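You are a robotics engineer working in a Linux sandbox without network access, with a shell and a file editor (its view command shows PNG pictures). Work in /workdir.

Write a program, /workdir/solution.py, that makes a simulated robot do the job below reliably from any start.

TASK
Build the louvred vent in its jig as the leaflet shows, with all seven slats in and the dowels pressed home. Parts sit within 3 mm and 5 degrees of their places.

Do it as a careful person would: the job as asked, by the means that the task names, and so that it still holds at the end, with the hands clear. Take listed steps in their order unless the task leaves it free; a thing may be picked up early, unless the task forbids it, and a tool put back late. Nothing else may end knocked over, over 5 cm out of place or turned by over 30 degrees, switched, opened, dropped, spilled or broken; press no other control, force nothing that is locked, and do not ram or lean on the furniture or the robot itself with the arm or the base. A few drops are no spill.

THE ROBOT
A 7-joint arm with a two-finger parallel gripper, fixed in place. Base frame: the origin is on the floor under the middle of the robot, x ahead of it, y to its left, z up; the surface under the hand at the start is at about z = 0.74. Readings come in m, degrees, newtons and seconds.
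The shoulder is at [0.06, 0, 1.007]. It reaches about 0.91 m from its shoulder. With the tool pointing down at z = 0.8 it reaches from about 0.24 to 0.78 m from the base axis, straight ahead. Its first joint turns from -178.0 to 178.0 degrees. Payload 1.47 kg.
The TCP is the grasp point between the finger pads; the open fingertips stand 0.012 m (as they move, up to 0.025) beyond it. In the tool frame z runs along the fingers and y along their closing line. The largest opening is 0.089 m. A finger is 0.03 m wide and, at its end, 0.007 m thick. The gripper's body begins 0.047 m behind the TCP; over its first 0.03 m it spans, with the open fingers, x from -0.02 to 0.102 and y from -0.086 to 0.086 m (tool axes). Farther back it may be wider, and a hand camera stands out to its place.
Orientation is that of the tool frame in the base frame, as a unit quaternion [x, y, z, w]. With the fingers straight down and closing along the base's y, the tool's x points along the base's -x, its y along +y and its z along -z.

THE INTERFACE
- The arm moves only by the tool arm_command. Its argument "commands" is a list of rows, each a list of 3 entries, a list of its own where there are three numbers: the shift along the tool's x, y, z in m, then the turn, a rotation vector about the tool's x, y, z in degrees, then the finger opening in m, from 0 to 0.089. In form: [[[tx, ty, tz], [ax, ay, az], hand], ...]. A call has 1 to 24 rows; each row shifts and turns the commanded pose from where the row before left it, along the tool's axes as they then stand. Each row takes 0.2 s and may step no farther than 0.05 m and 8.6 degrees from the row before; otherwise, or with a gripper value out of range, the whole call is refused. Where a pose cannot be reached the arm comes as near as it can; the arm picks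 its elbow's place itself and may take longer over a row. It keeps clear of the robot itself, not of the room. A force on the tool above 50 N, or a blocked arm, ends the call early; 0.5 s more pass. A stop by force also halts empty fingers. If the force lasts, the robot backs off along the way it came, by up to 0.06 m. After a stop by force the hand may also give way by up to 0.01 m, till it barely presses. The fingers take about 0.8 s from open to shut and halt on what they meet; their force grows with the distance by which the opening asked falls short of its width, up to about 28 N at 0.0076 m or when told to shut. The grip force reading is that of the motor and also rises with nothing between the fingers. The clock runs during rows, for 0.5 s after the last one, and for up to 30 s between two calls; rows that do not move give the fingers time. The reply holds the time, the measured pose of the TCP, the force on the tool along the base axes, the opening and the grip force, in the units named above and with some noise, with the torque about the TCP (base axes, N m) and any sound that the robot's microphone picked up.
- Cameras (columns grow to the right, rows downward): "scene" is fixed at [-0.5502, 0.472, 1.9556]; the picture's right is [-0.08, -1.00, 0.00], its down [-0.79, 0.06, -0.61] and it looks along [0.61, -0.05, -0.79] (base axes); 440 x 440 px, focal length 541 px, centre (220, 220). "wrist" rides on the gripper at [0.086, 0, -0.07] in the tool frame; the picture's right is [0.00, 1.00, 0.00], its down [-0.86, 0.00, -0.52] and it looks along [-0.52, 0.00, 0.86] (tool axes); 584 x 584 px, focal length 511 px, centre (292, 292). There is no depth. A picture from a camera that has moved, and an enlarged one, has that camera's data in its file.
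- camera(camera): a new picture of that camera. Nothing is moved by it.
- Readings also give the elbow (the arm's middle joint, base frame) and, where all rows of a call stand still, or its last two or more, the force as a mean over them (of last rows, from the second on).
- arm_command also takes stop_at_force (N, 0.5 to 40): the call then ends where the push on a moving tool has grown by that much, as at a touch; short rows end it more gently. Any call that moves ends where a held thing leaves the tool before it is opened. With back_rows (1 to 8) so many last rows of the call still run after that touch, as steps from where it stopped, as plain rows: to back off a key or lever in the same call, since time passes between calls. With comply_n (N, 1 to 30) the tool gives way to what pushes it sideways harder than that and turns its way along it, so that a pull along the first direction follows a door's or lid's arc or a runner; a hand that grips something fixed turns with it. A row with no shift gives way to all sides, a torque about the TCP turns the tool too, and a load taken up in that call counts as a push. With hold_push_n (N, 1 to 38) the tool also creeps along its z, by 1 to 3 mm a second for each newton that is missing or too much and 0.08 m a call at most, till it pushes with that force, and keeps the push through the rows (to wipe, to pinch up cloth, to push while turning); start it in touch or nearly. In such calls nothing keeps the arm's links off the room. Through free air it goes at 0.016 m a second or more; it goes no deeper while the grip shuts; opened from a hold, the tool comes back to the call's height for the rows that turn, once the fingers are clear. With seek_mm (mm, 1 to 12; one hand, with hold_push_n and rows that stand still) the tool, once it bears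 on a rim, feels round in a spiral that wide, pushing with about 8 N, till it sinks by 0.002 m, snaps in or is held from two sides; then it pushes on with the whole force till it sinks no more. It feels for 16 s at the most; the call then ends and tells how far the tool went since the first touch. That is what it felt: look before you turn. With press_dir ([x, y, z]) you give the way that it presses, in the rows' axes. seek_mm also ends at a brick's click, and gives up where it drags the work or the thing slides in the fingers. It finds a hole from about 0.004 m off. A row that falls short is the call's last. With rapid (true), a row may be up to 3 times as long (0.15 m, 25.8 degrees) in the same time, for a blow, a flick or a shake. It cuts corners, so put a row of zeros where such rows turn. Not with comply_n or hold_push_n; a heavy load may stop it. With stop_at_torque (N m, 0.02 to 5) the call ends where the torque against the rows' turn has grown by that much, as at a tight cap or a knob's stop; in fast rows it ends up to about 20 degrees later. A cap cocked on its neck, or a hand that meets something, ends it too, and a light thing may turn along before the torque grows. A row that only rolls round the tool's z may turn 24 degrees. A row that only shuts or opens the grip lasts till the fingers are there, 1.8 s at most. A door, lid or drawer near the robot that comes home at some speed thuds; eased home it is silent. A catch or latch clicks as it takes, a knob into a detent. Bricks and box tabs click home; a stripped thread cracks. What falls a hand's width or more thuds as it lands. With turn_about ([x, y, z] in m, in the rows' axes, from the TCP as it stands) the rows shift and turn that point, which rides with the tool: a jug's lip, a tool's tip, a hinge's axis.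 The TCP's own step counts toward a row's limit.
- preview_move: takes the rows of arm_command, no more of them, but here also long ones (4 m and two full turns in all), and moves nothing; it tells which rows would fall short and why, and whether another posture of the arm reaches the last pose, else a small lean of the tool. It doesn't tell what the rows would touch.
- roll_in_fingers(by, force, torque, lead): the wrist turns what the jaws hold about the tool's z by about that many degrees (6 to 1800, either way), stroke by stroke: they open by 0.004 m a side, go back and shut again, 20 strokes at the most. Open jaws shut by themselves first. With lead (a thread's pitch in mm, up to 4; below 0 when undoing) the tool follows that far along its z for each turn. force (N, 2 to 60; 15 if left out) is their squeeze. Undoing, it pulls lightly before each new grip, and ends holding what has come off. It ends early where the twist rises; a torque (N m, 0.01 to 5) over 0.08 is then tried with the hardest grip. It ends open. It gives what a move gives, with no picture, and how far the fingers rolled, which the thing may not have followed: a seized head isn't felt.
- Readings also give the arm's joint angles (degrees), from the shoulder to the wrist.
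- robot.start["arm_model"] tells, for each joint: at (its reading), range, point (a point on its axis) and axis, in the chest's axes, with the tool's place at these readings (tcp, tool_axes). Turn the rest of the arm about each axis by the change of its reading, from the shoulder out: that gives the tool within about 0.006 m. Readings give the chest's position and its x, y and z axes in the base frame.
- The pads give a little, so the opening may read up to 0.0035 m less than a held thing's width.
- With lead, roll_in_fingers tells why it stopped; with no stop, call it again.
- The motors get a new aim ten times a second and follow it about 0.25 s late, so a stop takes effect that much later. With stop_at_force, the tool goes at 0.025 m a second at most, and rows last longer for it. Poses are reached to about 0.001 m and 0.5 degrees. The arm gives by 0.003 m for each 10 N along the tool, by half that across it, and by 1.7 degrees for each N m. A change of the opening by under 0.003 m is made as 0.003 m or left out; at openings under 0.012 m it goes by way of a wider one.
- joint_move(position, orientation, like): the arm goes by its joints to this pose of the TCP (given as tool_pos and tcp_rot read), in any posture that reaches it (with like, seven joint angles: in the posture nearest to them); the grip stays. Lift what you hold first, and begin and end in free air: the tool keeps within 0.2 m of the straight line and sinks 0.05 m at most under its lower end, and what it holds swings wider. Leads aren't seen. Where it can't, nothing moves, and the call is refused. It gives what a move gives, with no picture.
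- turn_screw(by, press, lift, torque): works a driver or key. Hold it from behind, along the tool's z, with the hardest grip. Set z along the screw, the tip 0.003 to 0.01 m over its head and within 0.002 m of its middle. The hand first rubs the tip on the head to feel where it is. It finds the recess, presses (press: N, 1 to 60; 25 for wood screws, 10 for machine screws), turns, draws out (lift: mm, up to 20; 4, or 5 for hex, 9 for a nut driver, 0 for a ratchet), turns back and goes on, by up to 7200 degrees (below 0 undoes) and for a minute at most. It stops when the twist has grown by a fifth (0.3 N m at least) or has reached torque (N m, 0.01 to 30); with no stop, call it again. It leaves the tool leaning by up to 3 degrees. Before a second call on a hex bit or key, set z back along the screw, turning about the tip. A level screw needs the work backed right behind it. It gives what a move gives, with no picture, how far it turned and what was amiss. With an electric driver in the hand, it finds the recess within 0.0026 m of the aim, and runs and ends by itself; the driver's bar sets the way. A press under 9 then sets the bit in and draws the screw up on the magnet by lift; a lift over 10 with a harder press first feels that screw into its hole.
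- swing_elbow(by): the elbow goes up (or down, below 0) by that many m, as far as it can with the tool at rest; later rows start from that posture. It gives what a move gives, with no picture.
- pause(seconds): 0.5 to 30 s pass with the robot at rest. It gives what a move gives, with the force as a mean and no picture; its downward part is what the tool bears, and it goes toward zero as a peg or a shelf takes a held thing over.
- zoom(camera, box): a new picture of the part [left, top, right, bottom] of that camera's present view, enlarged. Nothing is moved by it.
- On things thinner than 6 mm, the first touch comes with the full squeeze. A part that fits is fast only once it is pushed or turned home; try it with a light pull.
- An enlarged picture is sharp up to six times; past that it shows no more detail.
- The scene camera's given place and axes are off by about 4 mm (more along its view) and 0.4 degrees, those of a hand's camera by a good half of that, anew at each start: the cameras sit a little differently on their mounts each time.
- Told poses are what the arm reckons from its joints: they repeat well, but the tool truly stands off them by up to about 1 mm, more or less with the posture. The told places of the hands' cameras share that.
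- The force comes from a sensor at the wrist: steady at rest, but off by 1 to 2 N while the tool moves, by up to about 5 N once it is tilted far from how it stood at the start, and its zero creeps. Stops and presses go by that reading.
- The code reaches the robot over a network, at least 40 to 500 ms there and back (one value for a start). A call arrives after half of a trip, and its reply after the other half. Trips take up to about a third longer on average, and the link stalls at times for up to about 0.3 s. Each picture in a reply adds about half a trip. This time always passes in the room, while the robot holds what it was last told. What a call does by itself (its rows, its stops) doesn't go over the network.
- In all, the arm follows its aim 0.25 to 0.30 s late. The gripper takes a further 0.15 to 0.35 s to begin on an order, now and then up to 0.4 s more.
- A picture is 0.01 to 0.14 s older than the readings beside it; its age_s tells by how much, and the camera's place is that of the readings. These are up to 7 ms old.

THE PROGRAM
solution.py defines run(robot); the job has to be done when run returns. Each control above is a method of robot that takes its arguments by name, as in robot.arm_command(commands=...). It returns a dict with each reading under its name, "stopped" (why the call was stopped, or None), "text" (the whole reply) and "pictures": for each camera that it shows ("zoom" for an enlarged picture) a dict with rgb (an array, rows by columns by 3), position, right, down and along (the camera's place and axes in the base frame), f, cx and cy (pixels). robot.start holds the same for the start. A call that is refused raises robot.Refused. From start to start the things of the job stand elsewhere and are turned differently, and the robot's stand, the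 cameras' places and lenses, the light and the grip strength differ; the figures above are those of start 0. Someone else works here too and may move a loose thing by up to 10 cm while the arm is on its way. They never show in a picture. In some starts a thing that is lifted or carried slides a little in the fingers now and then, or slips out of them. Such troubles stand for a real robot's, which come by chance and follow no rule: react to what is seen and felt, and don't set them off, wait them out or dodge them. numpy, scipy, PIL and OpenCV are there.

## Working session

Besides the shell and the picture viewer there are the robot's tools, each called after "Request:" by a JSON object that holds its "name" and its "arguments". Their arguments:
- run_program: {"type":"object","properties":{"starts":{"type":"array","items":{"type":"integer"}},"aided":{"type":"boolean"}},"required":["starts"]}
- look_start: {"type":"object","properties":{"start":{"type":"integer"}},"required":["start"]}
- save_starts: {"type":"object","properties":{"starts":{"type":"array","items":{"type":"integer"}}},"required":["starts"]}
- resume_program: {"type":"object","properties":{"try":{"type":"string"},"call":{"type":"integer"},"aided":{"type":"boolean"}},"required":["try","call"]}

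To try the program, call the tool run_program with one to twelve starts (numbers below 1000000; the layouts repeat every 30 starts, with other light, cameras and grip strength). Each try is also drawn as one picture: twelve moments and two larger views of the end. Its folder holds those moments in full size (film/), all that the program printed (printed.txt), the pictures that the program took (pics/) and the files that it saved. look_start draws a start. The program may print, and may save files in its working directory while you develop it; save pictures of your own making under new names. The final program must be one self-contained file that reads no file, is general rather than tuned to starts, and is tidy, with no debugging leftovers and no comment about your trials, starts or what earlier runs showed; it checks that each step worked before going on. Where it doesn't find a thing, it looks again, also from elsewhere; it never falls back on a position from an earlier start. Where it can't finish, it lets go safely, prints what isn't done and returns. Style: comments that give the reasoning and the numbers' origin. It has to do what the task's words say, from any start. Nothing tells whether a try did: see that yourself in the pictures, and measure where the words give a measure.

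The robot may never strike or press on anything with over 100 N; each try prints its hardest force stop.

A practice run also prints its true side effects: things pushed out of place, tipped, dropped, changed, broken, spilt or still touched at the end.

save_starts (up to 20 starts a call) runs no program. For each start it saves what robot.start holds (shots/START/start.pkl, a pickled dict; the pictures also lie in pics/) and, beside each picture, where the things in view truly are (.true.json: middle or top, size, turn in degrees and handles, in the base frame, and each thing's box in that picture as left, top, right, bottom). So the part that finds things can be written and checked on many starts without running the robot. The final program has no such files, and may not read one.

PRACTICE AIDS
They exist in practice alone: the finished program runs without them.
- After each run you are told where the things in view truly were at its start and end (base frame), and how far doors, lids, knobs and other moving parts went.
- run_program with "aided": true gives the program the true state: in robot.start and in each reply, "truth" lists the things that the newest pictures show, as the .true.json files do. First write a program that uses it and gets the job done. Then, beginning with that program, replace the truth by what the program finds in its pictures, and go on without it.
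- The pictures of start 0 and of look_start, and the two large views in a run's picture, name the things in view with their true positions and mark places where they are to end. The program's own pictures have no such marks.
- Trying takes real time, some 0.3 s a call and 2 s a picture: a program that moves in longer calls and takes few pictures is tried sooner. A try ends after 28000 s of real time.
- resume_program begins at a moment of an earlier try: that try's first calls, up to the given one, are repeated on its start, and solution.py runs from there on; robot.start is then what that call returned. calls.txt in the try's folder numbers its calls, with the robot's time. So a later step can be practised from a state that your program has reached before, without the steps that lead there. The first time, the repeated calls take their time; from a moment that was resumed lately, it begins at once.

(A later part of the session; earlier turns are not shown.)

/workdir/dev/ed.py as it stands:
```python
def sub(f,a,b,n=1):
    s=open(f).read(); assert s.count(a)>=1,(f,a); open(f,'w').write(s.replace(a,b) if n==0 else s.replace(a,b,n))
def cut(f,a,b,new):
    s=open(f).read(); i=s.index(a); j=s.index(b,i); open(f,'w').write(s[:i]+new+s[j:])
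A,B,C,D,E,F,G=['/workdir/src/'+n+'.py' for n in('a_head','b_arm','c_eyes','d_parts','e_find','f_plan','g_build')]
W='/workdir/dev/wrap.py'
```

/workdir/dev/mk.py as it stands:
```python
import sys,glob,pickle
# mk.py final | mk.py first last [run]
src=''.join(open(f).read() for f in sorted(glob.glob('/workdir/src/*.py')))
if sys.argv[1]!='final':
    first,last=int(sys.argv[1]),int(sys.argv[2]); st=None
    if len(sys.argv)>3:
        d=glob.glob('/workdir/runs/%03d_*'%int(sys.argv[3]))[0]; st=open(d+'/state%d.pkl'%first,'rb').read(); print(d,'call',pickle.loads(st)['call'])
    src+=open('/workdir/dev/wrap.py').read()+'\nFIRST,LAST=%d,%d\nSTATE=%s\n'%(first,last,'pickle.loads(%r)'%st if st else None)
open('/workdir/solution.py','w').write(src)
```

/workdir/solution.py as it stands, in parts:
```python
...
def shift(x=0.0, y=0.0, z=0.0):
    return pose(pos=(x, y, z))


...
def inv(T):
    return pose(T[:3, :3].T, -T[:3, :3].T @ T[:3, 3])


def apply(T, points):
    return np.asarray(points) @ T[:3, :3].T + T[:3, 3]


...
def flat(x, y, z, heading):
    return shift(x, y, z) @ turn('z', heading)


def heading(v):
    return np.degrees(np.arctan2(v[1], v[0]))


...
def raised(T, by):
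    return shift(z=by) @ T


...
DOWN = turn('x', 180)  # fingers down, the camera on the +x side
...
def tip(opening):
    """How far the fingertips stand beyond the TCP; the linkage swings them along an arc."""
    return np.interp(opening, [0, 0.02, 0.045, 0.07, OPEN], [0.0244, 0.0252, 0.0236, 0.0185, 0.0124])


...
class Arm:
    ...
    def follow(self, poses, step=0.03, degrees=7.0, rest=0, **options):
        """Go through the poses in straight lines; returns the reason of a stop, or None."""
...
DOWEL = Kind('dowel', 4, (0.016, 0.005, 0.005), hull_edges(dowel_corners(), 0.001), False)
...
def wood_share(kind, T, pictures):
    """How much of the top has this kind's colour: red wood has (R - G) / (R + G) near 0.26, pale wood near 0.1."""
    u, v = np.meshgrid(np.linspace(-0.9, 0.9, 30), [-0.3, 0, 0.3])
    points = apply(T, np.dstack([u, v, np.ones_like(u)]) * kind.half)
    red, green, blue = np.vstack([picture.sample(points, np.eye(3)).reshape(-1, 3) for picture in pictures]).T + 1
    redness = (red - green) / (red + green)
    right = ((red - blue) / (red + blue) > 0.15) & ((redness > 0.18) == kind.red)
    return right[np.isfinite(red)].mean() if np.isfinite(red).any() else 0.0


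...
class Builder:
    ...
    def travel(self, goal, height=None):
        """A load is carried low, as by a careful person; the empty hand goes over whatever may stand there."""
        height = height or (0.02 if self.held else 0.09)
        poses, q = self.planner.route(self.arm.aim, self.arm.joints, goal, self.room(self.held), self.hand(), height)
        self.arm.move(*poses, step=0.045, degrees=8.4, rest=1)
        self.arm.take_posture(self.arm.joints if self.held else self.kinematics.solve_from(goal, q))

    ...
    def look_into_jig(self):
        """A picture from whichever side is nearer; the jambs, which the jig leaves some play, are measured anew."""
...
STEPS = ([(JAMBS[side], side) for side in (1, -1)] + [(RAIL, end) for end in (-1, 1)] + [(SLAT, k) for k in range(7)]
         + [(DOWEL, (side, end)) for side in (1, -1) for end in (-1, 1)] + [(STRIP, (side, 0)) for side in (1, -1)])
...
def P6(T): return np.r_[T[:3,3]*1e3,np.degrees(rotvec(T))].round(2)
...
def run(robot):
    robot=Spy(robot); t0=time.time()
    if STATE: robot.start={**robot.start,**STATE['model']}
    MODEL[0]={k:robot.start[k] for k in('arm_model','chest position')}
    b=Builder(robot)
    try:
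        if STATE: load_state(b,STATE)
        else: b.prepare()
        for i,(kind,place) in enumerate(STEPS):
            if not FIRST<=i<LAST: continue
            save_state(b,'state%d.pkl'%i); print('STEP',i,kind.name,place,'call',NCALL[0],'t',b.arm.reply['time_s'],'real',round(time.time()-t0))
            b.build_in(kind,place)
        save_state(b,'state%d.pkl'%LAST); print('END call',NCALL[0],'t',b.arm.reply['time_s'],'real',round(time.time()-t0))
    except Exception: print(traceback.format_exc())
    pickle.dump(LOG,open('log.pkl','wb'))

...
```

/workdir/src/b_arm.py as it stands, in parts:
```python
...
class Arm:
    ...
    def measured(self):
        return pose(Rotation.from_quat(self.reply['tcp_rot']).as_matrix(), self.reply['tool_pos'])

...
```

```bash
cd /workdir && head -90 runs/012_start12/printed.txt | grep -v look_into | cut -c1-170; tail -5 runs/012_start12/calls.txt
```

```text
STEP 11 dowel (1, -1) call 235 t 533.0 real 0
    at [ 256.2 -278.8  841.3   79.1] q [ -73   29    0  110   24   97 -162] off [-0.01  0.54  0.15]
    fit pick pic 0 d [ 0.42  0.34  0.    0.    0.   -3.06] share 0.96 n 78
    call 240 t 544.2 F [-0.5, 0.0, 0.7] M [-0.12, 0.0, -0.07] w 0.0204 
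    call 241 t 546.5 F [-0.4, -0.1, 1.1] M [-0.09, 0.01, -0.04] w 0.0204 stopped in row 7: the force on the tool changed by as much as was aske
    sunk 0.113197772090734
  picked dowel grip [-20.48   0.    22.06 155.88   0.    90.  ] cost 0.0 w 0.0101
    at [346.  117.2 848.5  89.7] q [ -4  -7  41 145 -22  61 -39] off [ 0.43 -0.55  0.07]
    fit see_hold pic 1 d [ 0.03 -0.05 -0.1  -0.    0.02 -0.  ] share 1.00 n 12
    fit see_frame pic 1 d [ 0.03 -0.53  0.16  0.    0.   -0.03] share 0.87 n 183
    call 250 t 564.7 F [-1.6, 0.6, 4.2] M [-0.36, 0.02, 0.0] w 0.0101 
    seat error 7.6 0.7 0.3 left 7.4 short 0.006
  inserted, left 7.6
    at [345.9  95.7 851.2  89.7] q [ 18 -22   0 160   0  43 -71] off [0.23 0.37 0.13]
    call 256 t 577.6 F [-1.7, 0.1, 3.1] M [-0.09, -0.05, 0.0] w 0.0 stopped in row 15: the force on the tool changed by as much as was ask
  pressed, left 1.7
    at [450.3  71.8 971.9  89.7] q [  8 -15  -1 132   7  62 -86] off [-0.51 -0.16 -0.12]
  frame [('left jamb', array([ 0.7, 81.4, 23. , -0. ])), ('right jamb', array([  0.7, -82.1,  23. ,  -0.1]))]
    fit see_seated pic 3 d [ 0.09 -0.13  0.25  0.    0.    0.  ] share 0.95 n 40
  seen -9.05825884333078e-05
STEP 12 dowel (1, 1) call 260 t 583.2 real 61
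    at [ 333.2 -341.   842.3  162.8] q [-38  45  -3  81 -18 106 160] off [-0.12 -0.34 -0.28]
    fit pick pic 4 d [0.43 0.25 0.   0.   0.   1.45] share 1.00 n 80
    call 266 t 601.2 F [0.6, 0.4, -1.1] M [0.01, 0.21, 0.04] w 0.0199 
    call 267 t 603.6 F [0.5, 0.6, -0.4] M [0.0, 0.21, 0.08] w 0.0199 stopped in row 8: the force on the tool changed by as much as was aske
    sunk 0.06790598694395023
  picked dowel grip [-18.14   0.    23.13 159.66   0.    83.11] cost 0.5 w 0.0101
    at [556.2 116.9 847.2  89.7] q [-17  41  54 100 -59  89 -32] off [-0.36  0.12  0.03]
    fit see_hold pic 5 d [ 0.11 -0.    0.   -0.   -0.   -0.  ] share 0.58 n 7
    fit see_frame pic 5 d [-0.21 -0.09 -0.33  0.    0.   -0.02] share 0.75 n 170
    call 277 t 627.9 F [-2.2, 2.0, 4.2] M [-0.32, 0.06, -0.03] w 0.0101 
    seat error 8.4 0.9 0.4 left 8.2 short 0.006
  inserted, left 8.4
    at [556.1  94.4 852.1  -0.3] q [ 11  15   0 118   0  47  11] off [ 0.24 -0.35 -0.24]
    call 283 t 643.6 F [-6.6, -0.2, 23.7] M [-0.05, 0.2, 0.01] w 0.0 
  pressed, left 1.5
    at [449.6 -51.8 971.9 -90.3] q [  2 -15  -6 132  -8  63  90] off [-0.25  0.31  0.41]
  frame [('left jamb', array([ 0.6, 81.1, 23. , -0.1])), ('right jamb', array([  0.6, -82.5,  23. ,  -0. ]))]
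    fit see_seated pic 7 d [-0.03  0.1  -0.14 -0.   -0.   -0.  ] share 0.56 n 9
  seen 3.4696104662113036e-05
STEP 13 dowel (-1, -1) call 286 t 649.8 real 149
    at [ 577.2 -402.8  842.2  -79. ] q [-31  33   1 106 -92  39 126] off [ 0.16 -0.64 -0.42]
    fit pick pic 8 d [-0.71  0.04  0.    0.    0.    1.17] share 1.00 n 80
    call 291 t 661.1 F [-0.2, 2.1, -1.1] M [-0.29, -0.02, -0.01] w 0.0204 
    call 292 t 663.6 F [-0.1, 2.1, -0.7] M [-0.29, -0.03, -0.01] w 0.0204 stopped in row 8: the force on the tool changed by as much as was aske
    sunk 0.17193336763321465
  picked dowel grip [  18.14   -0.     23.13   -0.   -125.     -0.  ] cost 0.5 w 0.0101
    at [345.  -98.2 846.5 -90.3] q [-42  -4   4 145  30  65  33] off [0.61 0.16 0.2 ]
    fit see_hold pic 9 d [-0.24  0.06  0.07  0.    0.01 -0.  ] share 1.00 n 12
    fit see_frame pic 9 d [-0.02 -0.05 -0.15  0.    0.   -0.  ] share 0.73 n 170
    call 301 t 681.7 F [-1.0, 0.3, 3.1] M [0.13, -0.01, 0.0] w 0.0101 
    seat error 8.7 0.7 0.1 left 8.7 short 0.0075
  inserted, left 8.7
    at [345.1 -75.5 852.3 -90.3] q [-15 -24   1 161   1  43  75] off [-0.05 -0.32 -0.  ]
    call 307 t 693.7 F [-0.3, 0.5, 0.6] M [-0.01, -0.07, 0.01] w 0.0 stopped in row 13: the force on the tool changed by as much as was ask
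  pressed, left 8.4
    at [449.6 -51.8 971.9 -90.3] q [ -7 -15   2 132  -6  63  88] off [-0.02  0.11  0.13]
  frame [('left jamb', array([ 0.6, 81. , 23. , -0.1])), ('right jamb', array([  0.6, -82.6,  23. ,   0. ]))]
    fit see_seated pic 11 d [-0.01  0.04  0.02 -0.   -0.   -0.  ] share 0.55 n 23
  seen 8.014425429192507e-06
STEP 14 dowel (-1, 1) call 311 t 699.3 real 222
    at [ 363.4 -415.7  840.5  -51.1] q [-52  18  -2 117   1  46  -3] off [ 0.42 -0.07  0.1 ]
    fit pick pic 12 d [ 0.35  0.42  0.    0.    0.   -0.55] share 0.95 n 82
    call 316 t 712.9 F [-0.7, 0.4, -0.8] M [-0.07, -0.11, 0.01] w 0.0199 
    call 317 t 715.1 F [-0.8, 0.5, -0.5] M [-0.04, -0.09, 0.01] w 0.0199 stopped in row 7: the force on the tool changed by as much as was aske
    sunk -0.832640386105421
  picked dowel grip [ -0.   -0.   21.3   0.  180.    0. ] cost 0.0 w 0.0101
    at [430.8 170.  785.8  89.7] q [-15  10  38 142 -12  31 -56] off [-0.49  0.12  0.19]
    call 324 t 731.7 F [-0.8, 0.6, -0.2] M [-0.09, -0.08, 0.01] w 0.0101 stopped in row 12: the force on the tool changed by as much as was ask
  set down [430.8 169.8 744.2 -90.4]
    at [430.9 190.2 841.3 -90.4] q [ 48  35   0 102 -36  95 153] off [-0.14 -0.09  0.12]
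    fit pick pic 13 d [0.22 0.3  0.   0.   0.   0.15] share 0.99 n 79
    call 332 t 751.5 F [0.0, 2.2, -1.4] M [-0.32, 0.02, 0.03] w 0.0199 
    call 333 t 753.8 F [0.0, 2.4, -0.9] M [-0.35, 0.04, 0.02] w 0.0199 stopped in row 7: the force on the tool changed by as much as was aske
    sunk 0.12500135086102038
  picked dowel grip [-20.48   0.    22.06 155.88   0.    90.  ] cost 0.0 w 0.0101
    at [554.9 -98.1 848.8 -90.3] q [-16  23  -7 108  33  66  49] off [-0.15 -0.47 -0.62]
    fit see_hold pic 14 d [ 0.17 -0.03  0.09 -0.   -0.01 -0.  ] share 0.83 n 10
    fit see_frame pic 14 d [-0.41  0.18  0.34  0.    0.   -0.03] share 0.80 n 162
    call 341 t 770.6 F [-0.9, 1.1, 3.8] M [0.14, -0.07, -0.02] w 0.0101 
    seat error 8.3 0.8 0.2 left 8.0 short 0.006
  inserted, left 8.3
    at [555.  -76.7 851.9 -90.3] q [  2  14 -11 119   4  47  79] off [-0.52 -0.05 -0.2 ]
    call 346 t 782.1 F [-4.2, 1.5, 22.6] M [-0.04, 0.03, 0.02] w 0.0 
369 830.3 s arm_command
370 832.2 s arm_command
371 833.8 s arm_command
372 836.0 s arm_command
373 837.6 s arm_command
```

View /workdir/runs/012_start12/film.png

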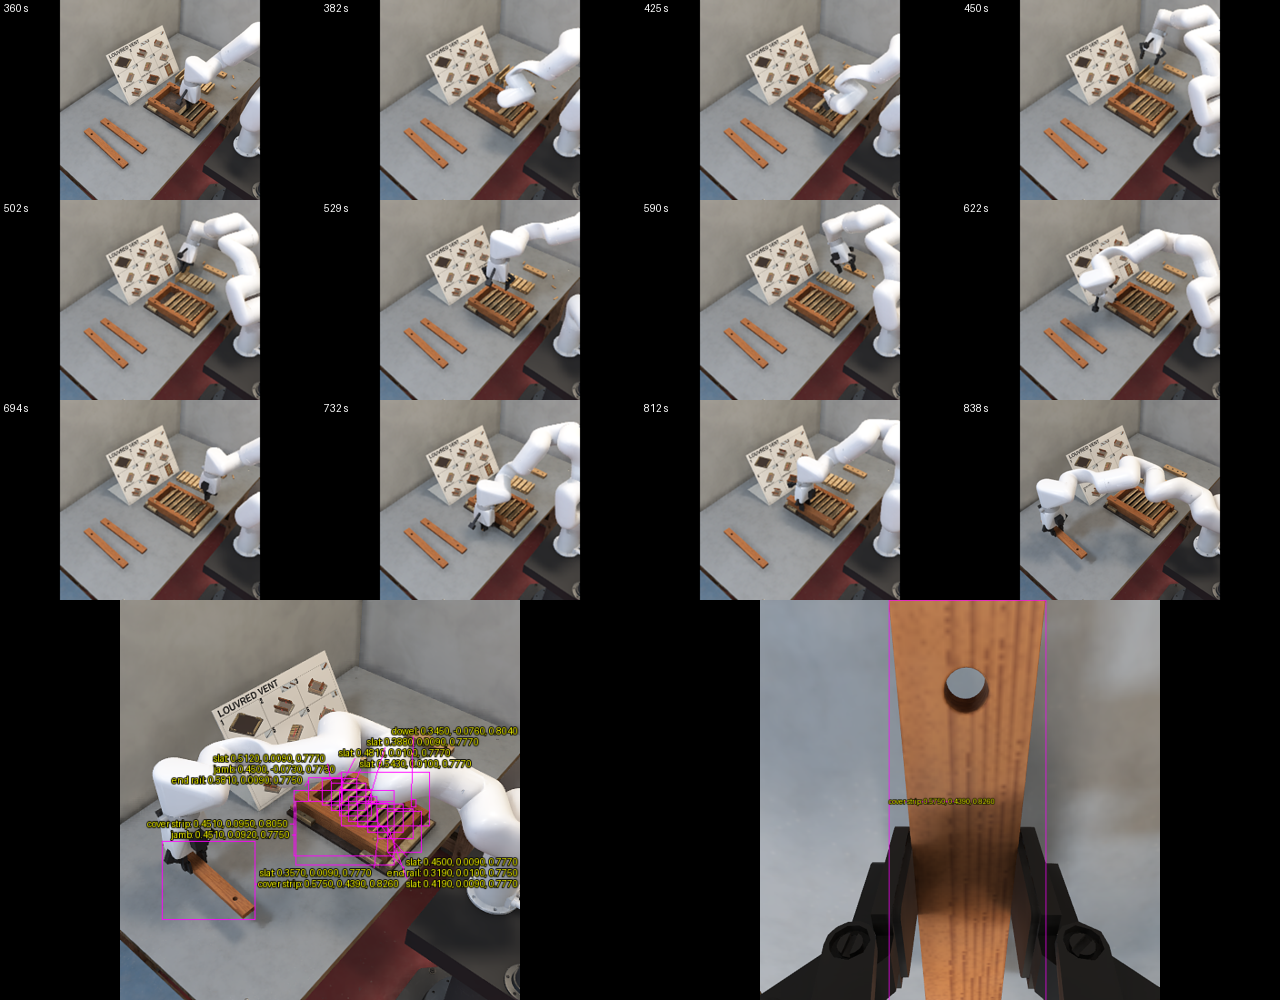

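```bash
cd /workdir && python - <<'E'
exec(open('/workdir/dev/ed.py').read())
sub(W,"            return r\n        return f","            if 'short' in r['text'] or 'reach' in r['text']: print('    TEXT',NCALL[0],r['text'][:400])\n            return r\n        return f")
sub(W,"        for i,(kind,place) in enumerate(STEPS):","        if EXTRA: EXTRA(b)\n        for i,(kind,place) in enumerate(STEPS):")
sub('/workdir/dev/mk.py',"open('/workdir/solution.py','w')","    src+=open(sys.argv[4]).read() if len(sys.argv)>4 else 'EXTRA=None\\n'\nopen('/workdir/solution.py','w')")
E
cat > dev/e1.py <<'E'
def EXTRA(b):
    arm=b.arm
    def truth():
        r=b.robot.camera(camera='wrist'); t=r.get('truth'); t=t['things'] if isinstance(t,dict) and 'things' in t else t
        print([(x['name'],x['centre'],x.get('tilt')) for x in t if 'dowel'==x['name'] or 'strip' in x['name']])
    b.look_into_jig(); truth()
    seat=b.seat(DOWEL,(-1,-1)); point=apply(seat.frame,(0,0,.016))
    home=flat(*point,heading(b.jig[:3,0])-90)@DOWN@shift(z=-tip(0)); arm.opening=0
    b.travel(raised(home,.016),.085)
    for z in np.arange(.010,-.024,-.002):
        s=arm.follow([raised(home,z)],rest=2)
        print('aim %.1f at'%(z*1e3),P6(inv(home)@arm.measured),arm.reply['ft_force'],arm.reply['torque'],s)
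        if s or arm.reply['ft_force'][2]>42: break
    arm.follow([raised(home,.03)],step=.008)
    b.look_into_jig(); truth()
E
python dev/mk.py 16 17 12 dev/e1.py
```

```text
/workdir/runs/012_start12 call 364
```

Request:
{"name": "resume_program", "arguments": {"try": "012_start12", "call": 364, "aided": true}}

```text
start 12: the program ran to its end; ended at 870 s after 32 calls; force stops 1, the hardest at 51 N; side effects: louvre strip2 is still touched; picture: runs/013_start12/film.png
truly, at the start (base frame, m): jamb middle [0.407, 0.156, 0.763], turned 177.0 degrees; end rail middle [0.305, -0.228, 0.763], turned 8.0 degrees; cover strip middle [0.564, 0.335, 0.747], turned 179.0 degrees; jamb middle [0.453, 0.256, 0.763], turned -178.0 degrees; end rail middle [0.354, -0.194, 0.763], turned -1.0 degrees; cover strip middle [0.576, 0.44, 0.747], turned -4.0 degrees; slat middle [0.603, -0.215, 0.773], turned -87.0 degrees; slat middle [0.572, -0.219, 0.773], turned -87.0 degrees; slat middle [0.541, -0.216, 0.773], turned -87.0 degrees; slat middle [0.51, -0.22, 0.773], turned -87.0 degrees; slat middle [0.48, -0.223, 0.773], turned -87.0 degrees; slat middle [0.448, -0.221, 0.773], turned -87.0 degrees; slat middle [0.418, -0.224, 0.773], turned -87.0 degrees; dowel middle [0.363, -0.416, 0.745], turned -141.0 degrees; dowel middle [0.26, -0.259, 0.745], turned 166.0 degrees; dowel middle [0.581, -0.421, 0.745], turned 13.0 degrees
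truly, at the end (base frame, m): jamb middle [0.451, 0.092, 0.775], turned 180.0 degrees; end rail middle [0.319, 0.01, 0.775], turned 0.0 degrees; cover strip middle [0.451, 0.095, 0.805], turned 180.0 degrees; jamb middle [0.45, -0.073, 0.775], turned 180.0 degrees; end rail middle [0.581, 0.009, 0.775], turned 0.0 degrees; cover strip middle [0.576, 0.439, 0.816], turned -4.0 degrees; slat middle [0.543, 0.009, 0.777], turned 90.0 degrees; slat middle [0.512, 0.009, 0.777], turned 90.0 degrees; slat middle [0.481, 0.01, 0.777], turned 90.0 degrees; slat middle [0.45, 0.009, 0.777], turned 90.0 degrees; slat middle [0.419, 0.009, 0.777], turned 90.0 degrees; slat middle [0.388, 0.009, 0.777], turned 90.0 degrees; slat middle [0.357, 0.009, 0.777], turned 90.0 degrees
[ 0.33 -2.18 -5.98  0.41  0.08  0.1 ] [-16.1, 3.8, 41.2] [-0.03, 0.25, 0.0] None
    call 382 t 844.9 F [-4.3, -0.3, 4.4] M [-0.12, -0.04, 0.02] w 0.0 stopped in row 3: the force on the tool passed its limit at 51 N (the 
aim -14.0 at [ 0.73 -2.08 -6.08  0.32 -0.    0.1 ] [-4.3, -0.3, 4.4] [-0.12, -0.04, 0.02] stopped in row 3: the force on the tool passed its limit at 51 N (the readings are from after the stop); the commanded pose is now the measured one
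    at [449.6 -51.8 971.9 -90.3] q [ -7 -15   2 132  -6  63  89] off [-0.1   0.31 -0.08]
    fit look_into_jig pic 1 d [0. 0. 0. 0. 0. 0.] share 0.00 n 0
    fit look_into_jig pic 1 d [ 0.27 -0.27  0.    0.    0.   -0.02] share 0.85 n 212
  frame [('left jamb', array([ 0.6, 80.8, 23. , -0.1])), ('right jamb', array([  0.4, -82.7,  23. ,  -0. ]))]
[('cover strip', [0.451, 0.095, 0.805], 0), ('cover strip', [0.576, 0.44, 0.747], 0), ('dowel', [0.555, -0.076, 0.797], 179), ('dowel', [0.346, 0.095, 0.797], 180), ('dowel', [0.346, -0.076, 0.802], 178)]
STEP 16 cover strip (-1, 0) call 387 t 850.2 real 106
    at [617.2 437.1 841.   -4.1] q [38 61  0 44  0 75 42] off [-0.08  0.07 -0.19]
    fit pick pic 2 d [-0.63 -0.19  0.    0.    0.   -0.28] share 0.93 n 215
    call 392 t 863.2 F [-0.7, 0.6, -0.4] M [-0.09, -0.12, 0.03] w 0.0437 
  picked cover strip grip [-40.    0.   19.8   0.  180.    0. ] cost 0.8 w 0.0339
    TEXT 395 time_s: 868.7
tool_pos: [0.6169, 0.4363, 0.9131]
tcp_rot: [0.999, -0.039, 0.002, -0.002]
ft_force: [-0.9, 0.9, -0.6]
torque: [-0.14, -0.15, 0.03]
width: 0.0339
grip_force: 27.7
joint angles: [38.0, 64.5, 0.4, 26.2, -0.3, 89.0, 42.7]
elbow: [0.2859, 0.177, 1.0861]
out of reach, approached as far as the arm can: row 3 (row 3: the arm is stretched; short by 0.012 m and 0.0 degrees)
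joints allow a tur
Traceback (most recent call last):
  File "solution.py", line 1435, in run
    b.build_in(kind,place)
    ~~~~~~~~~~^^^^^^^^^^^^
  File "solution.py", line 1340, in build_in
    left = self.insert(seat, lie)
  File "solution.py", line 1401, in g
    r=f(self,*a,**k)
  File "solution.py", line 1234, in insert
    self.travel(hover)
    ~~~~~~~~~~~^^^^^^^
  File "solution.py", line 1401, in g
    r=f(self,*a,**k)
  File "solution.py", line 1016, in travel
    self.arm.move(*poses, step=0.045, degrees=8.4, rest=1)
    ~~~~~~~~~~~~~^^^^^^^^^^^^^^^^^^^^^^^^^^^^^^^^^^^^^^^^^
  File "solution.py", line 320, in move
    raise Trouble('a pose was not reached')
<run_path>.Trouble: a pose was not reached
```

```bash
cd /workdir && head -24 runs/013_start12/printed.txt | cut -c1-250; python dev/ov.py 13 '[0,1]' 2 1.3
```

```text
    at [449.6 -51.8 971.9 -90.3] q [ -5 -15   0 132  -7  63  89] off [-0.13 -0.49  0.22]
    fit look_into_jig pic 0 d [0. 0. 0. 0. 0. 0.] share 0.00 n 0
    fit look_into_jig pic 0 d [-0.09 -0.09  0.    0.    0.    0.  ] share 0.84 n 207
  frame [('left jamb', array([ 0.6, 80.8, 23. , -0.1])), ('right jamb', array([  0.1, -82.4,  23. ,   0. ]))]
[('cover strip', [0.451, 0.095, 0.805], 0), ('cover strip', [0.576, 0.44, 0.747], 0), ('dowel', [0.555, -0.076, 0.797], 179), ('dowel', [0.346, 0.095, 0.797], 179), ('dowel', [0.345, -0.076, 0.804], 178)]
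    at [344.6 -75.5 851.6 -90.3] q [ -8 -24  -7 161  -4  43  78] off [ 0.14  0.02 -0.08]
aim 10.0 at [-0.16  0.23 -9.78  0.16 -0.    0.02] [-0.7, 0.7, -0.7] [-0.11, -0.11, 0.02] None
aim 8.0 at [-0.06 -0.07 -8.48  0.16 -0.    0.02] [-0.5, 0.7, 0.3] [-0.1, -0.11, 0.02] None
aim 6.0 at [-0.07 -0.47 -8.28  0.16 -0.    0.02] [-1.5, 1.0, 3.7] [-0.07, -0.11, 0.03] None
aim 4.0 at [ 0.03 -0.87 -8.18  0.16 -0.    0.02] [-3.9, 1.2, 8.7] [-0.07, -0.04, 0.02] None
aim 2.0 at [ 0.23 -0.88 -7.98  0.32 -0.    0.02] [-4.0, 1.5, 12.3] [-0.06, -0.03, 0.02] None
aim 0.0 at [ 0.13 -1.28 -7.78  0.32 -0.    0.02] [-7.2, 1.1, 17.4] [-0.1, 0.03, 0.01] None
aim -2.0 at [ 0.33 -1.48 -7.18  0.32 -0.    0.02] [-7.2, 2.6, 19.5] [-0.06, 0.04, 0.0] None
aim -4.0 at [ 0.43 -1.68 -6.88  0.32 -0.    0.02] [-9.0, 3.5, 24.3] [-0.03, 0.09, 0.0] None
aim -6.0 at [ 0.43 -1.98 -6.68  0.32 -0.    0.02] [-11.4, 4.1, 29.5] [-0.02, 0.13, 0.0] None
aim -8.0 at [ 0.43 -1.88 -6.58  0.41  0.08  0.02] [-12.7, 3.2, 33.7] [-0.05, 0.17, 0.0] None
aim -10.0 at [ 0.43 -1.98 -6.28  0.41  0.08  0.1 ] [-13.8, 3.2, 36.1] [-0.04, 0.2, 0.0] None
aim -12.0 at [ 0.33 -2.18 -5.98  0.41  0.08  0.1 ] [-16.1, 3.8, 41.2] [-0.03, 0.25, 0.0] None
    call 382 t 844.9 F [-4.3, -0.3, 4.4] M [-0.12, -0.04, 0.02] w 0.0 stopped in row 3: the force on the tool passed its limit at 51 N (the 
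aim -14.0 at [ 0.73 -2.08 -6.08  0.32 -0.    0.1 ] [-4.3, -0.3, 4.4] [-0.12, -0.04, 0.02] stopped in row 3: the force on the tool passed its limit at 51 N (the readings are from after the stop); the commanded pose is now the measured one
    at [449.6 -51.8 971.9 -90.3] q [ -7 -15   2 132  -6  63  89] off [-0.1   0.31 -0.08]
    fit look_into_jig pic 1 d [0. 0. 0. 0. 0. 0.] share 0.00 n 0
    fit look_into_jig pic 1 d [ 0.27 -0.27  0.    0.    0.   -0.02] share 0.85 n 212
  frame [('left jamb', array([ 0.6, 80.8, 23. , -0.1])), ('right jamb', array([  0.4, -82.7,  23. ,  -0. ]))]
```

View /workdir/pics/v.png

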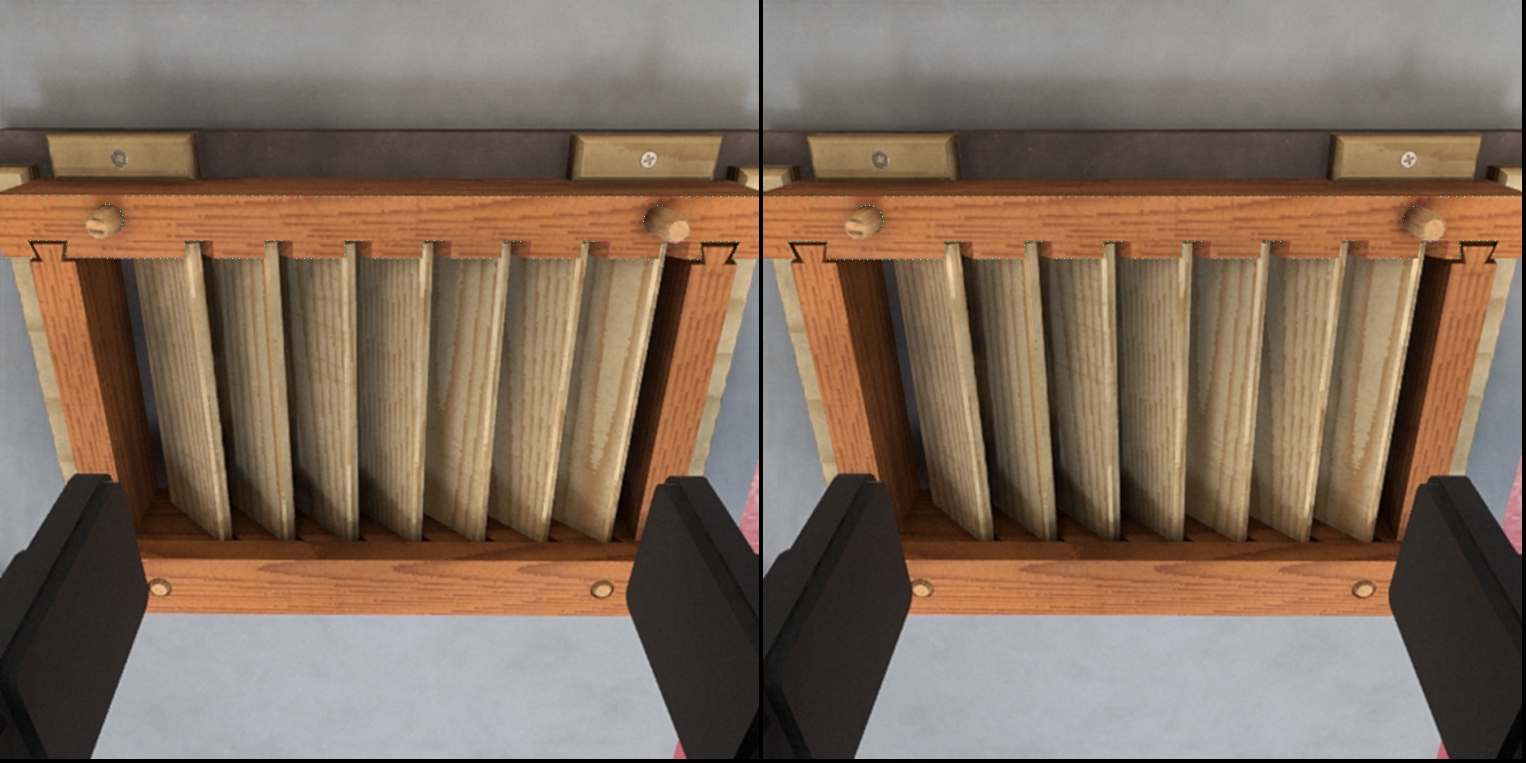

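```bash
cd /workdir && cat > dev/e1.py <<'E'
def EXTRA(b):
    arm=b.arm
    def truth():
        r=b.robot.camera(camera='wrist'); t=r.get('truth'); t=t['things'] if isinstance(t,dict) and 'things' in t else t
        print([(x['name'],x['centre'],x.get('tilt')) for x in t if 'dowel'==x['name'] or 'strip' in x['name']])
    for end in (-1,1):
        seat=b.seat(DOWEL,(-1,end)); point=apply(seat.frame,(0,0,.016))
        home=flat(*point,heading(b.jig[:3,0])-90)@DOWN@shift(z=-tip(0)); arm.opening=0
        b.travel(raised(home,.016),.085)
        zero=np.array(arm.reply['ft_force'])
        arm.follow([raised(home,-.004)],step=.002,stop_at_force=4)
        for i in range(22):
            F=np.array(arm.reply['ft_force'])-zero
            s=arm.follow([shift(*(.3e-3*F[:2]),-.002)@arm.aim],rest=2)
            F=np.array(arm.reply['ft_force'])-zero
            print('aim',(arm.aim[:3,3]-home[:3,3])*1e3,'at',(arm.measured[:3,3]-home[:3,3])*1e3,F,s)
            if s or F[2]>38: break
        arm.follow([raised(home,.012),raised(home,.03)],step=.008)
    b.look_into_jig(); truth()
E
python dev/mk.py 16 16 12 dev/e1.py
```

```text
/workdir/runs/012_start12 call 364
```

Request:
{"name": "resume_program", "arguments": {"try": "012_start12", "call": 364, "aided": true}}

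```text
start 12: the program ran to its end; ended at 885 s after 40 calls; force stops 0; side effects: none; picture: runs/014_start12/film.png
truly, at the start (base frame, m): jamb middle [0.407, 0.156, 0.763], turned 177.0 degrees; end rail middle [0.305, -0.228, 0.763], turned 8.0 degrees; cover strip middle [0.564, 0.335, 0.747], turned 179.0 degrees; jamb middle [0.453, 0.256, 0.763], turned -178.0 degrees; end rail middle [0.354, -0.194, 0.763], turned -1.0 degrees; cover strip middle [0.576, 0.44, 0.747], turned -4.0 degrees; slat middle [0.603, -0.215, 0.773], turned -87.0 degrees; slat middle [0.572, -0.219, 0.773], turned -87.0 degrees; slat middle [0.541, -0.216, 0.773], turned -87.0 degrees; slat middle [0.51, -0.22, 0.773], turned -87.0 degrees; slat middle [0.48, -0.223, 0.773], turned -87.0 degrees; slat middle [0.448, -0.221, 0.773], turned -87.0 degrees; slat middle [0.418, -0.224, 0.773], turned -87.0 degrees; dowel middle [0.363, -0.416, 0.745], turned -141.0 degrees; dowel middle [0.26, -0.259, 0.745], turned 166.0 degrees; dowel middle [0.581, -0.421, 0.745], turned 13.0 degrees
truly, at the end (base frame, m): jamb middle [0.451, 0.092, 0.775], turned 180.0 degrees; end rail middle [0.319, 0.01, 0.775], turned 0.0 degrees; cover strip middle [0.451, 0.095, 0.805], turned 180.0 degrees; jamb middle [0.45, -0.073, 0.775], turned 180.0 degrees; end rail middle [0.581, 0.009, 0.775], turned 0.0 degrees; cover strip middle [0.576, 0.44, 0.747], turned -4.0 degrees; slat middle [0.543, 0.01, 0.777], turned 90.0 degrees; slat middle [0.512, 0.009, 0.777], turned 90.0 degrees; slat middle [0.481, 0.01, 0.777], turned 90.0 degrees; slat middle [0.45, 0.009, 0.777], turned 90.0 degrees; slat middle [0.419, 0.009, 0.777], turned 90.0 degrees; slat middle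 [0.388, 0.009, 0.777], turned 90.0 degrees; slat middle [0.357, 0.009, 0.777], turned 90.0 degrees; dowel middle [0.555, -0.076, 0.797], turned -7.0 degrees; dowel middle [0.346, 0.095, 0.797], turned -177.0 degrees; dowel middle [0.345, -0.076, 0.797], turned -10.0 degrees
 14. ] None
aim [-2.13  1.11 -1.52] at [0.48 0.17 6.08] [-1.4  0.7 13.5] None
aim [-2.55  1.32 -3.52] at [-0.12  0.37  1.98] [-0.5  0.2 10.1] None
aim [-2.7   1.38 -5.52] at [0.28 0.47 1.48] [-1.   0.  13.1] None
aim [-3.    1.38 -7.52] at [0.68 0.27 1.58] [-2.5  0.4 17.6] None
aim [-3.75  1.5  -9.52] at [0.78 0.07 1.48] [-2.   0.4 21.2] None
aim [ -4.35   1.62 -11.52] at [ 1.08 -0.13  1.28] [-3.8  1.3 26. ] None
aim [ -5.49   2.01 -13.52] at [0.88 0.07 1.18] [-2.9  0.5 29. ] None
aim [ -6.36   2.16 -15.52] at [1.18 0.07 1.08] [-4.5  0.9 33.7] None
aim [ -7.71   2.43 -17.52] at [1.08 0.07 1.08] [-3.5  1.1 35. ] None
aim [ -8.76   2.76 -19.52] at [0.98 0.37 0.78] [-3.2  1.6 38.5] None
    at [554.7 -76.5 851.6 -90.3] q [ -8  14  -1 119   0  46  81] off [-0.29 -0.18  0.32]
    call 385 t 855.3 F [-0.8, 0.5, -0.1] M [-0.07, -0.16, 0.02] w 0.0 stopped in row 10: the force on the tool changed by as much as was ask
aim [ 0.03 -0.15 -0.42] at [ 0.58 -0.31  1.48] [-1.2 -0.4  3.7] None
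aim [-0.33 -0.27 -2.42] at [ 0.78 -0.31  1.38] [-0.3 -0.3  6. ] None
aim [-0.42 -0.36 -4.42] at [ 0.88 -0.41  1.28] [-2.  -0.1  9.7] None
aim [-1.02 -0.39 -6.42] at [ 1.38 -0.51  1.48] [-3.   0.1 12.9] None
aim [-1.92 -0.36 -8.42] at [ 1.38 -0.61  1.48] [-2.   0.8 15.2] None
aim [ -2.52  -0.12 -10.42] at [ 1.28 -0.61  1.38] [-2.6  0.2 18. ] None
aim [ -3.3   -0.06 -12.42] at [ 1.48 -0.61  1.28] [-3.2  0.4 19.7] None
aim [ -4.26   0.06 -14.42] at [ 1.48 -0.71  1.28] [-2.7  0.5 22.2] None
aim [ -5.07   0.21 -16.42] at [ 1.08 -0.61  1.18] [-2.1  0.4 24.6] None
aim [ -5.7    0.33 -18.42] at [ 1.28 -0.61  1.08] [-3.   0.5 27.9] None
aim [ -6.6    0.48 -20.42] at [ 1.08 -0.61  0.98] [-2.4  0.6 30.5] None
aim [ -7.32   0.66 -22.42] at [ 1.48 -0.61  0.78] [-2.7 -0.1 33.7] None
aim [ -8.13   0.63 -24.42] at [ 1.58 -0.61  0.68] [-2.9  0.8 36.5] None
aim [ -9.     0.87 -26.42] at [ 1.68 -0.51  0.68] [-3.7  0.1 39.5] None
    at [449.6 -51.8 971.9 -90.3] q [ -5 -15   1 132  -7  62  89] off [ 0.51 -0.09 -0.11]
    fit look_into_jig pic 0 d [0. 0. 0. 0. 0. 0.] share 0.00 n 0
    fit look_into_jig pic 0 d [-0.28 -0.06  0.    0.    0.   -0.01] share 0.87 n 213
  frame [('left jamb', array([ 0.6, 80.8, 23. , -0.1])), ('right jamb', array([ -0. , -82.4,  23. ,  -0. ]))]
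[('cover strip', [0.451, 0.095, 0.805], 0), ('cover strip', [0.576, 0.44, 0.747], 0), ('dowel', [0.555, -0.076, 0.797], 179), ('dowel', [0.346, 0.095, 0.797], 180), ('dowel', [0.345, -0.076, 0.797], 180)]
END call 404 t 883.2 real 224
```

```bash
cd /workdir && cat runs/014_start12/printed.txt | cut -c1-250
```

```text
    at [344.7 -75.4 851.6 -90.3] q [-14 -24   0 161   0  43  76] off [-0.07 -0.08  0.12]
    call 367 t 824.3 F [-0.7, 0.7, -0.3] M [-0.11, -0.12, 0.03] w 0.0 stopped in row 7: the force on the tool changed by as much as was aske
aim [0.03 0.09 6.48] at [ 0.88 -0.03  8.28] [-1.   0.7  4.1] None
aim [-0.27  0.3   4.48] at [ 0.88 -0.23  8.18] [-1.1  0.9  7.9] None
aim [-0.6   0.57  2.48] at [ 0.88 -0.03  7.38] [-2.1  1.3 10.3] None
aim [-1.23  0.96  0.48] at [ 0.98 -0.03  7.08] [-3.   0.5 14. ] None
aim [-2.13  1.11 -1.52] at [0.48 0.17 6.08] [-1.4  0.7 13.5] None
aim [-2.55  1.32 -3.52] at [-0.12  0.37  1.98] [-0.5  0.2 10.1] None
aim [-2.7   1.38 -5.52] at [0.28 0.47 1.48] [-1.   0.  13.1] None
aim [-3.    1.38 -7.52] at [0.68 0.27 1.58] [-2.5  0.4 17.6] None
aim [-3.75  1.5  -9.52] at [0.78 0.07 1.48] [-2.   0.4 21.2] None
aim [ -4.35   1.62 -11.52] at [ 1.08 -0.13  1.28] [-3.8  1.3 26. ] None
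aim [ -5.49   2.01 -13.52] at [0.88 0.07 1.18] [-2.9  0.5 29. ] None
aim [ -6.36   2.16 -15.52] at [1.18 0.07 1.08] [-4.5  0.9 33.7] None
aim [ -7.71   2.43 -17.52] at [1.08 0.07 1.08] [-3.5  1.1 35. ] None
aim [ -8.76   2.76 -19.52] at [0.98 0.37 0.78] [-3.2  1.6 38.5] None
    at [554.7 -76.5 851.6 -90.3] q [ -8  14  -1 119   0  46  81] off [-0.29 -0.18  0.32]
    call 385 t 855.3 F [-0.8, 0.5, -0.1] M [-0.07, -0.16, 0.02] w 0.0 stopped in row 10: the force on the tool changed by as much as was ask
aim [ 0.03 -0.15 -0.42] at [ 0.58 -0.31  1.48] [-1.2 -0.4  3.7] None
aim [-0.33 -0.27 -2.42] at [ 0.78 -0.31  1.38] [-0.3 -0.3  6. ] None
aim [-0.42 -0.36 -4.42] at [ 0.88 -0.41  1.28] [-2.  -0.1  9.7] None
aim [-1.02 -0.39 -6.42] at [ 1.38 -0.51  1.48] [-3.   0.1 12.9] None
aim [-1.92 -0.36 -8.42] at [ 1.38 -0.61  1.48] [-2.   0.8 15.2] None
aim [ -2.52  -0.12 -10.42] at [ 1.28 -0.61  1.38] [-2.6  0.2 18. ] None
aim [ -3.3   -0.06 -12.42] at [ 1.48 -0.61  1.28] [-3.2  0.4 19.7] None
aim [ -4.26   0.06 -14.42] at [ 1.48 -0.71  1.28] [-2.7  0.5 22.2] None
aim [ -5.07   0.21 -16.42] at [ 1.08 -0.61  1.18] [-2.1  0.4 24.6] None
aim [ -5.7    0.33 -18.42] at [ 1.28 -0.61  1.08] [-3.   0.5 27.9] None
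aim [ -6.6    0.48 -20.42] at [ 1.08 -0.61  0.98] [-2.4  0.6 30.5] None
aim [ -7.32   0.66 -22.42] at [ 1.48 -0.61  0.78] [-2.7 -0.1 33.7] None
aim [ -8.13   0.63 -24.42] at [ 1.58 -0.61  0.68] [-2.9  0.8 36.5] None
aim [ -9.     0.87 -26.42] at [ 1.68 -0.51  0.68] [-3.7  0.1 39.5] None
    at [449.6 -51.8 971.9 -90.3] q [ -5 -15   1 132  -7  62  89] off [ 0.51 -0.09 -0.11]
    fit look_into_jig pic 0 d [0. 0. 0. 0. 0. 0.] share 0.00 n 0
    fit look_into_jig pic 0 d [-0.28 -0.06  0.    0.    0.   -0.01] share 0.87 n 213
  frame [('left jamb', array([ 0.6, 80.8, 23. , -0.1])), ('right jamb', array([ -0. , -82.4,  23. ,  -0. ]))]
[('cover strip', [0.451, 0.095, 0.805], 0), ('cover strip', [0.576, 0.44, 0.747], 0), ('dowel', [0.555, -0.076, 0.797], 179), ('dowel', [0.346, 0.095, 0.797], 180), ('dowel', [0.345, -0.076, 0.797], 180)]
END call 404 t 883.2 real 224
```

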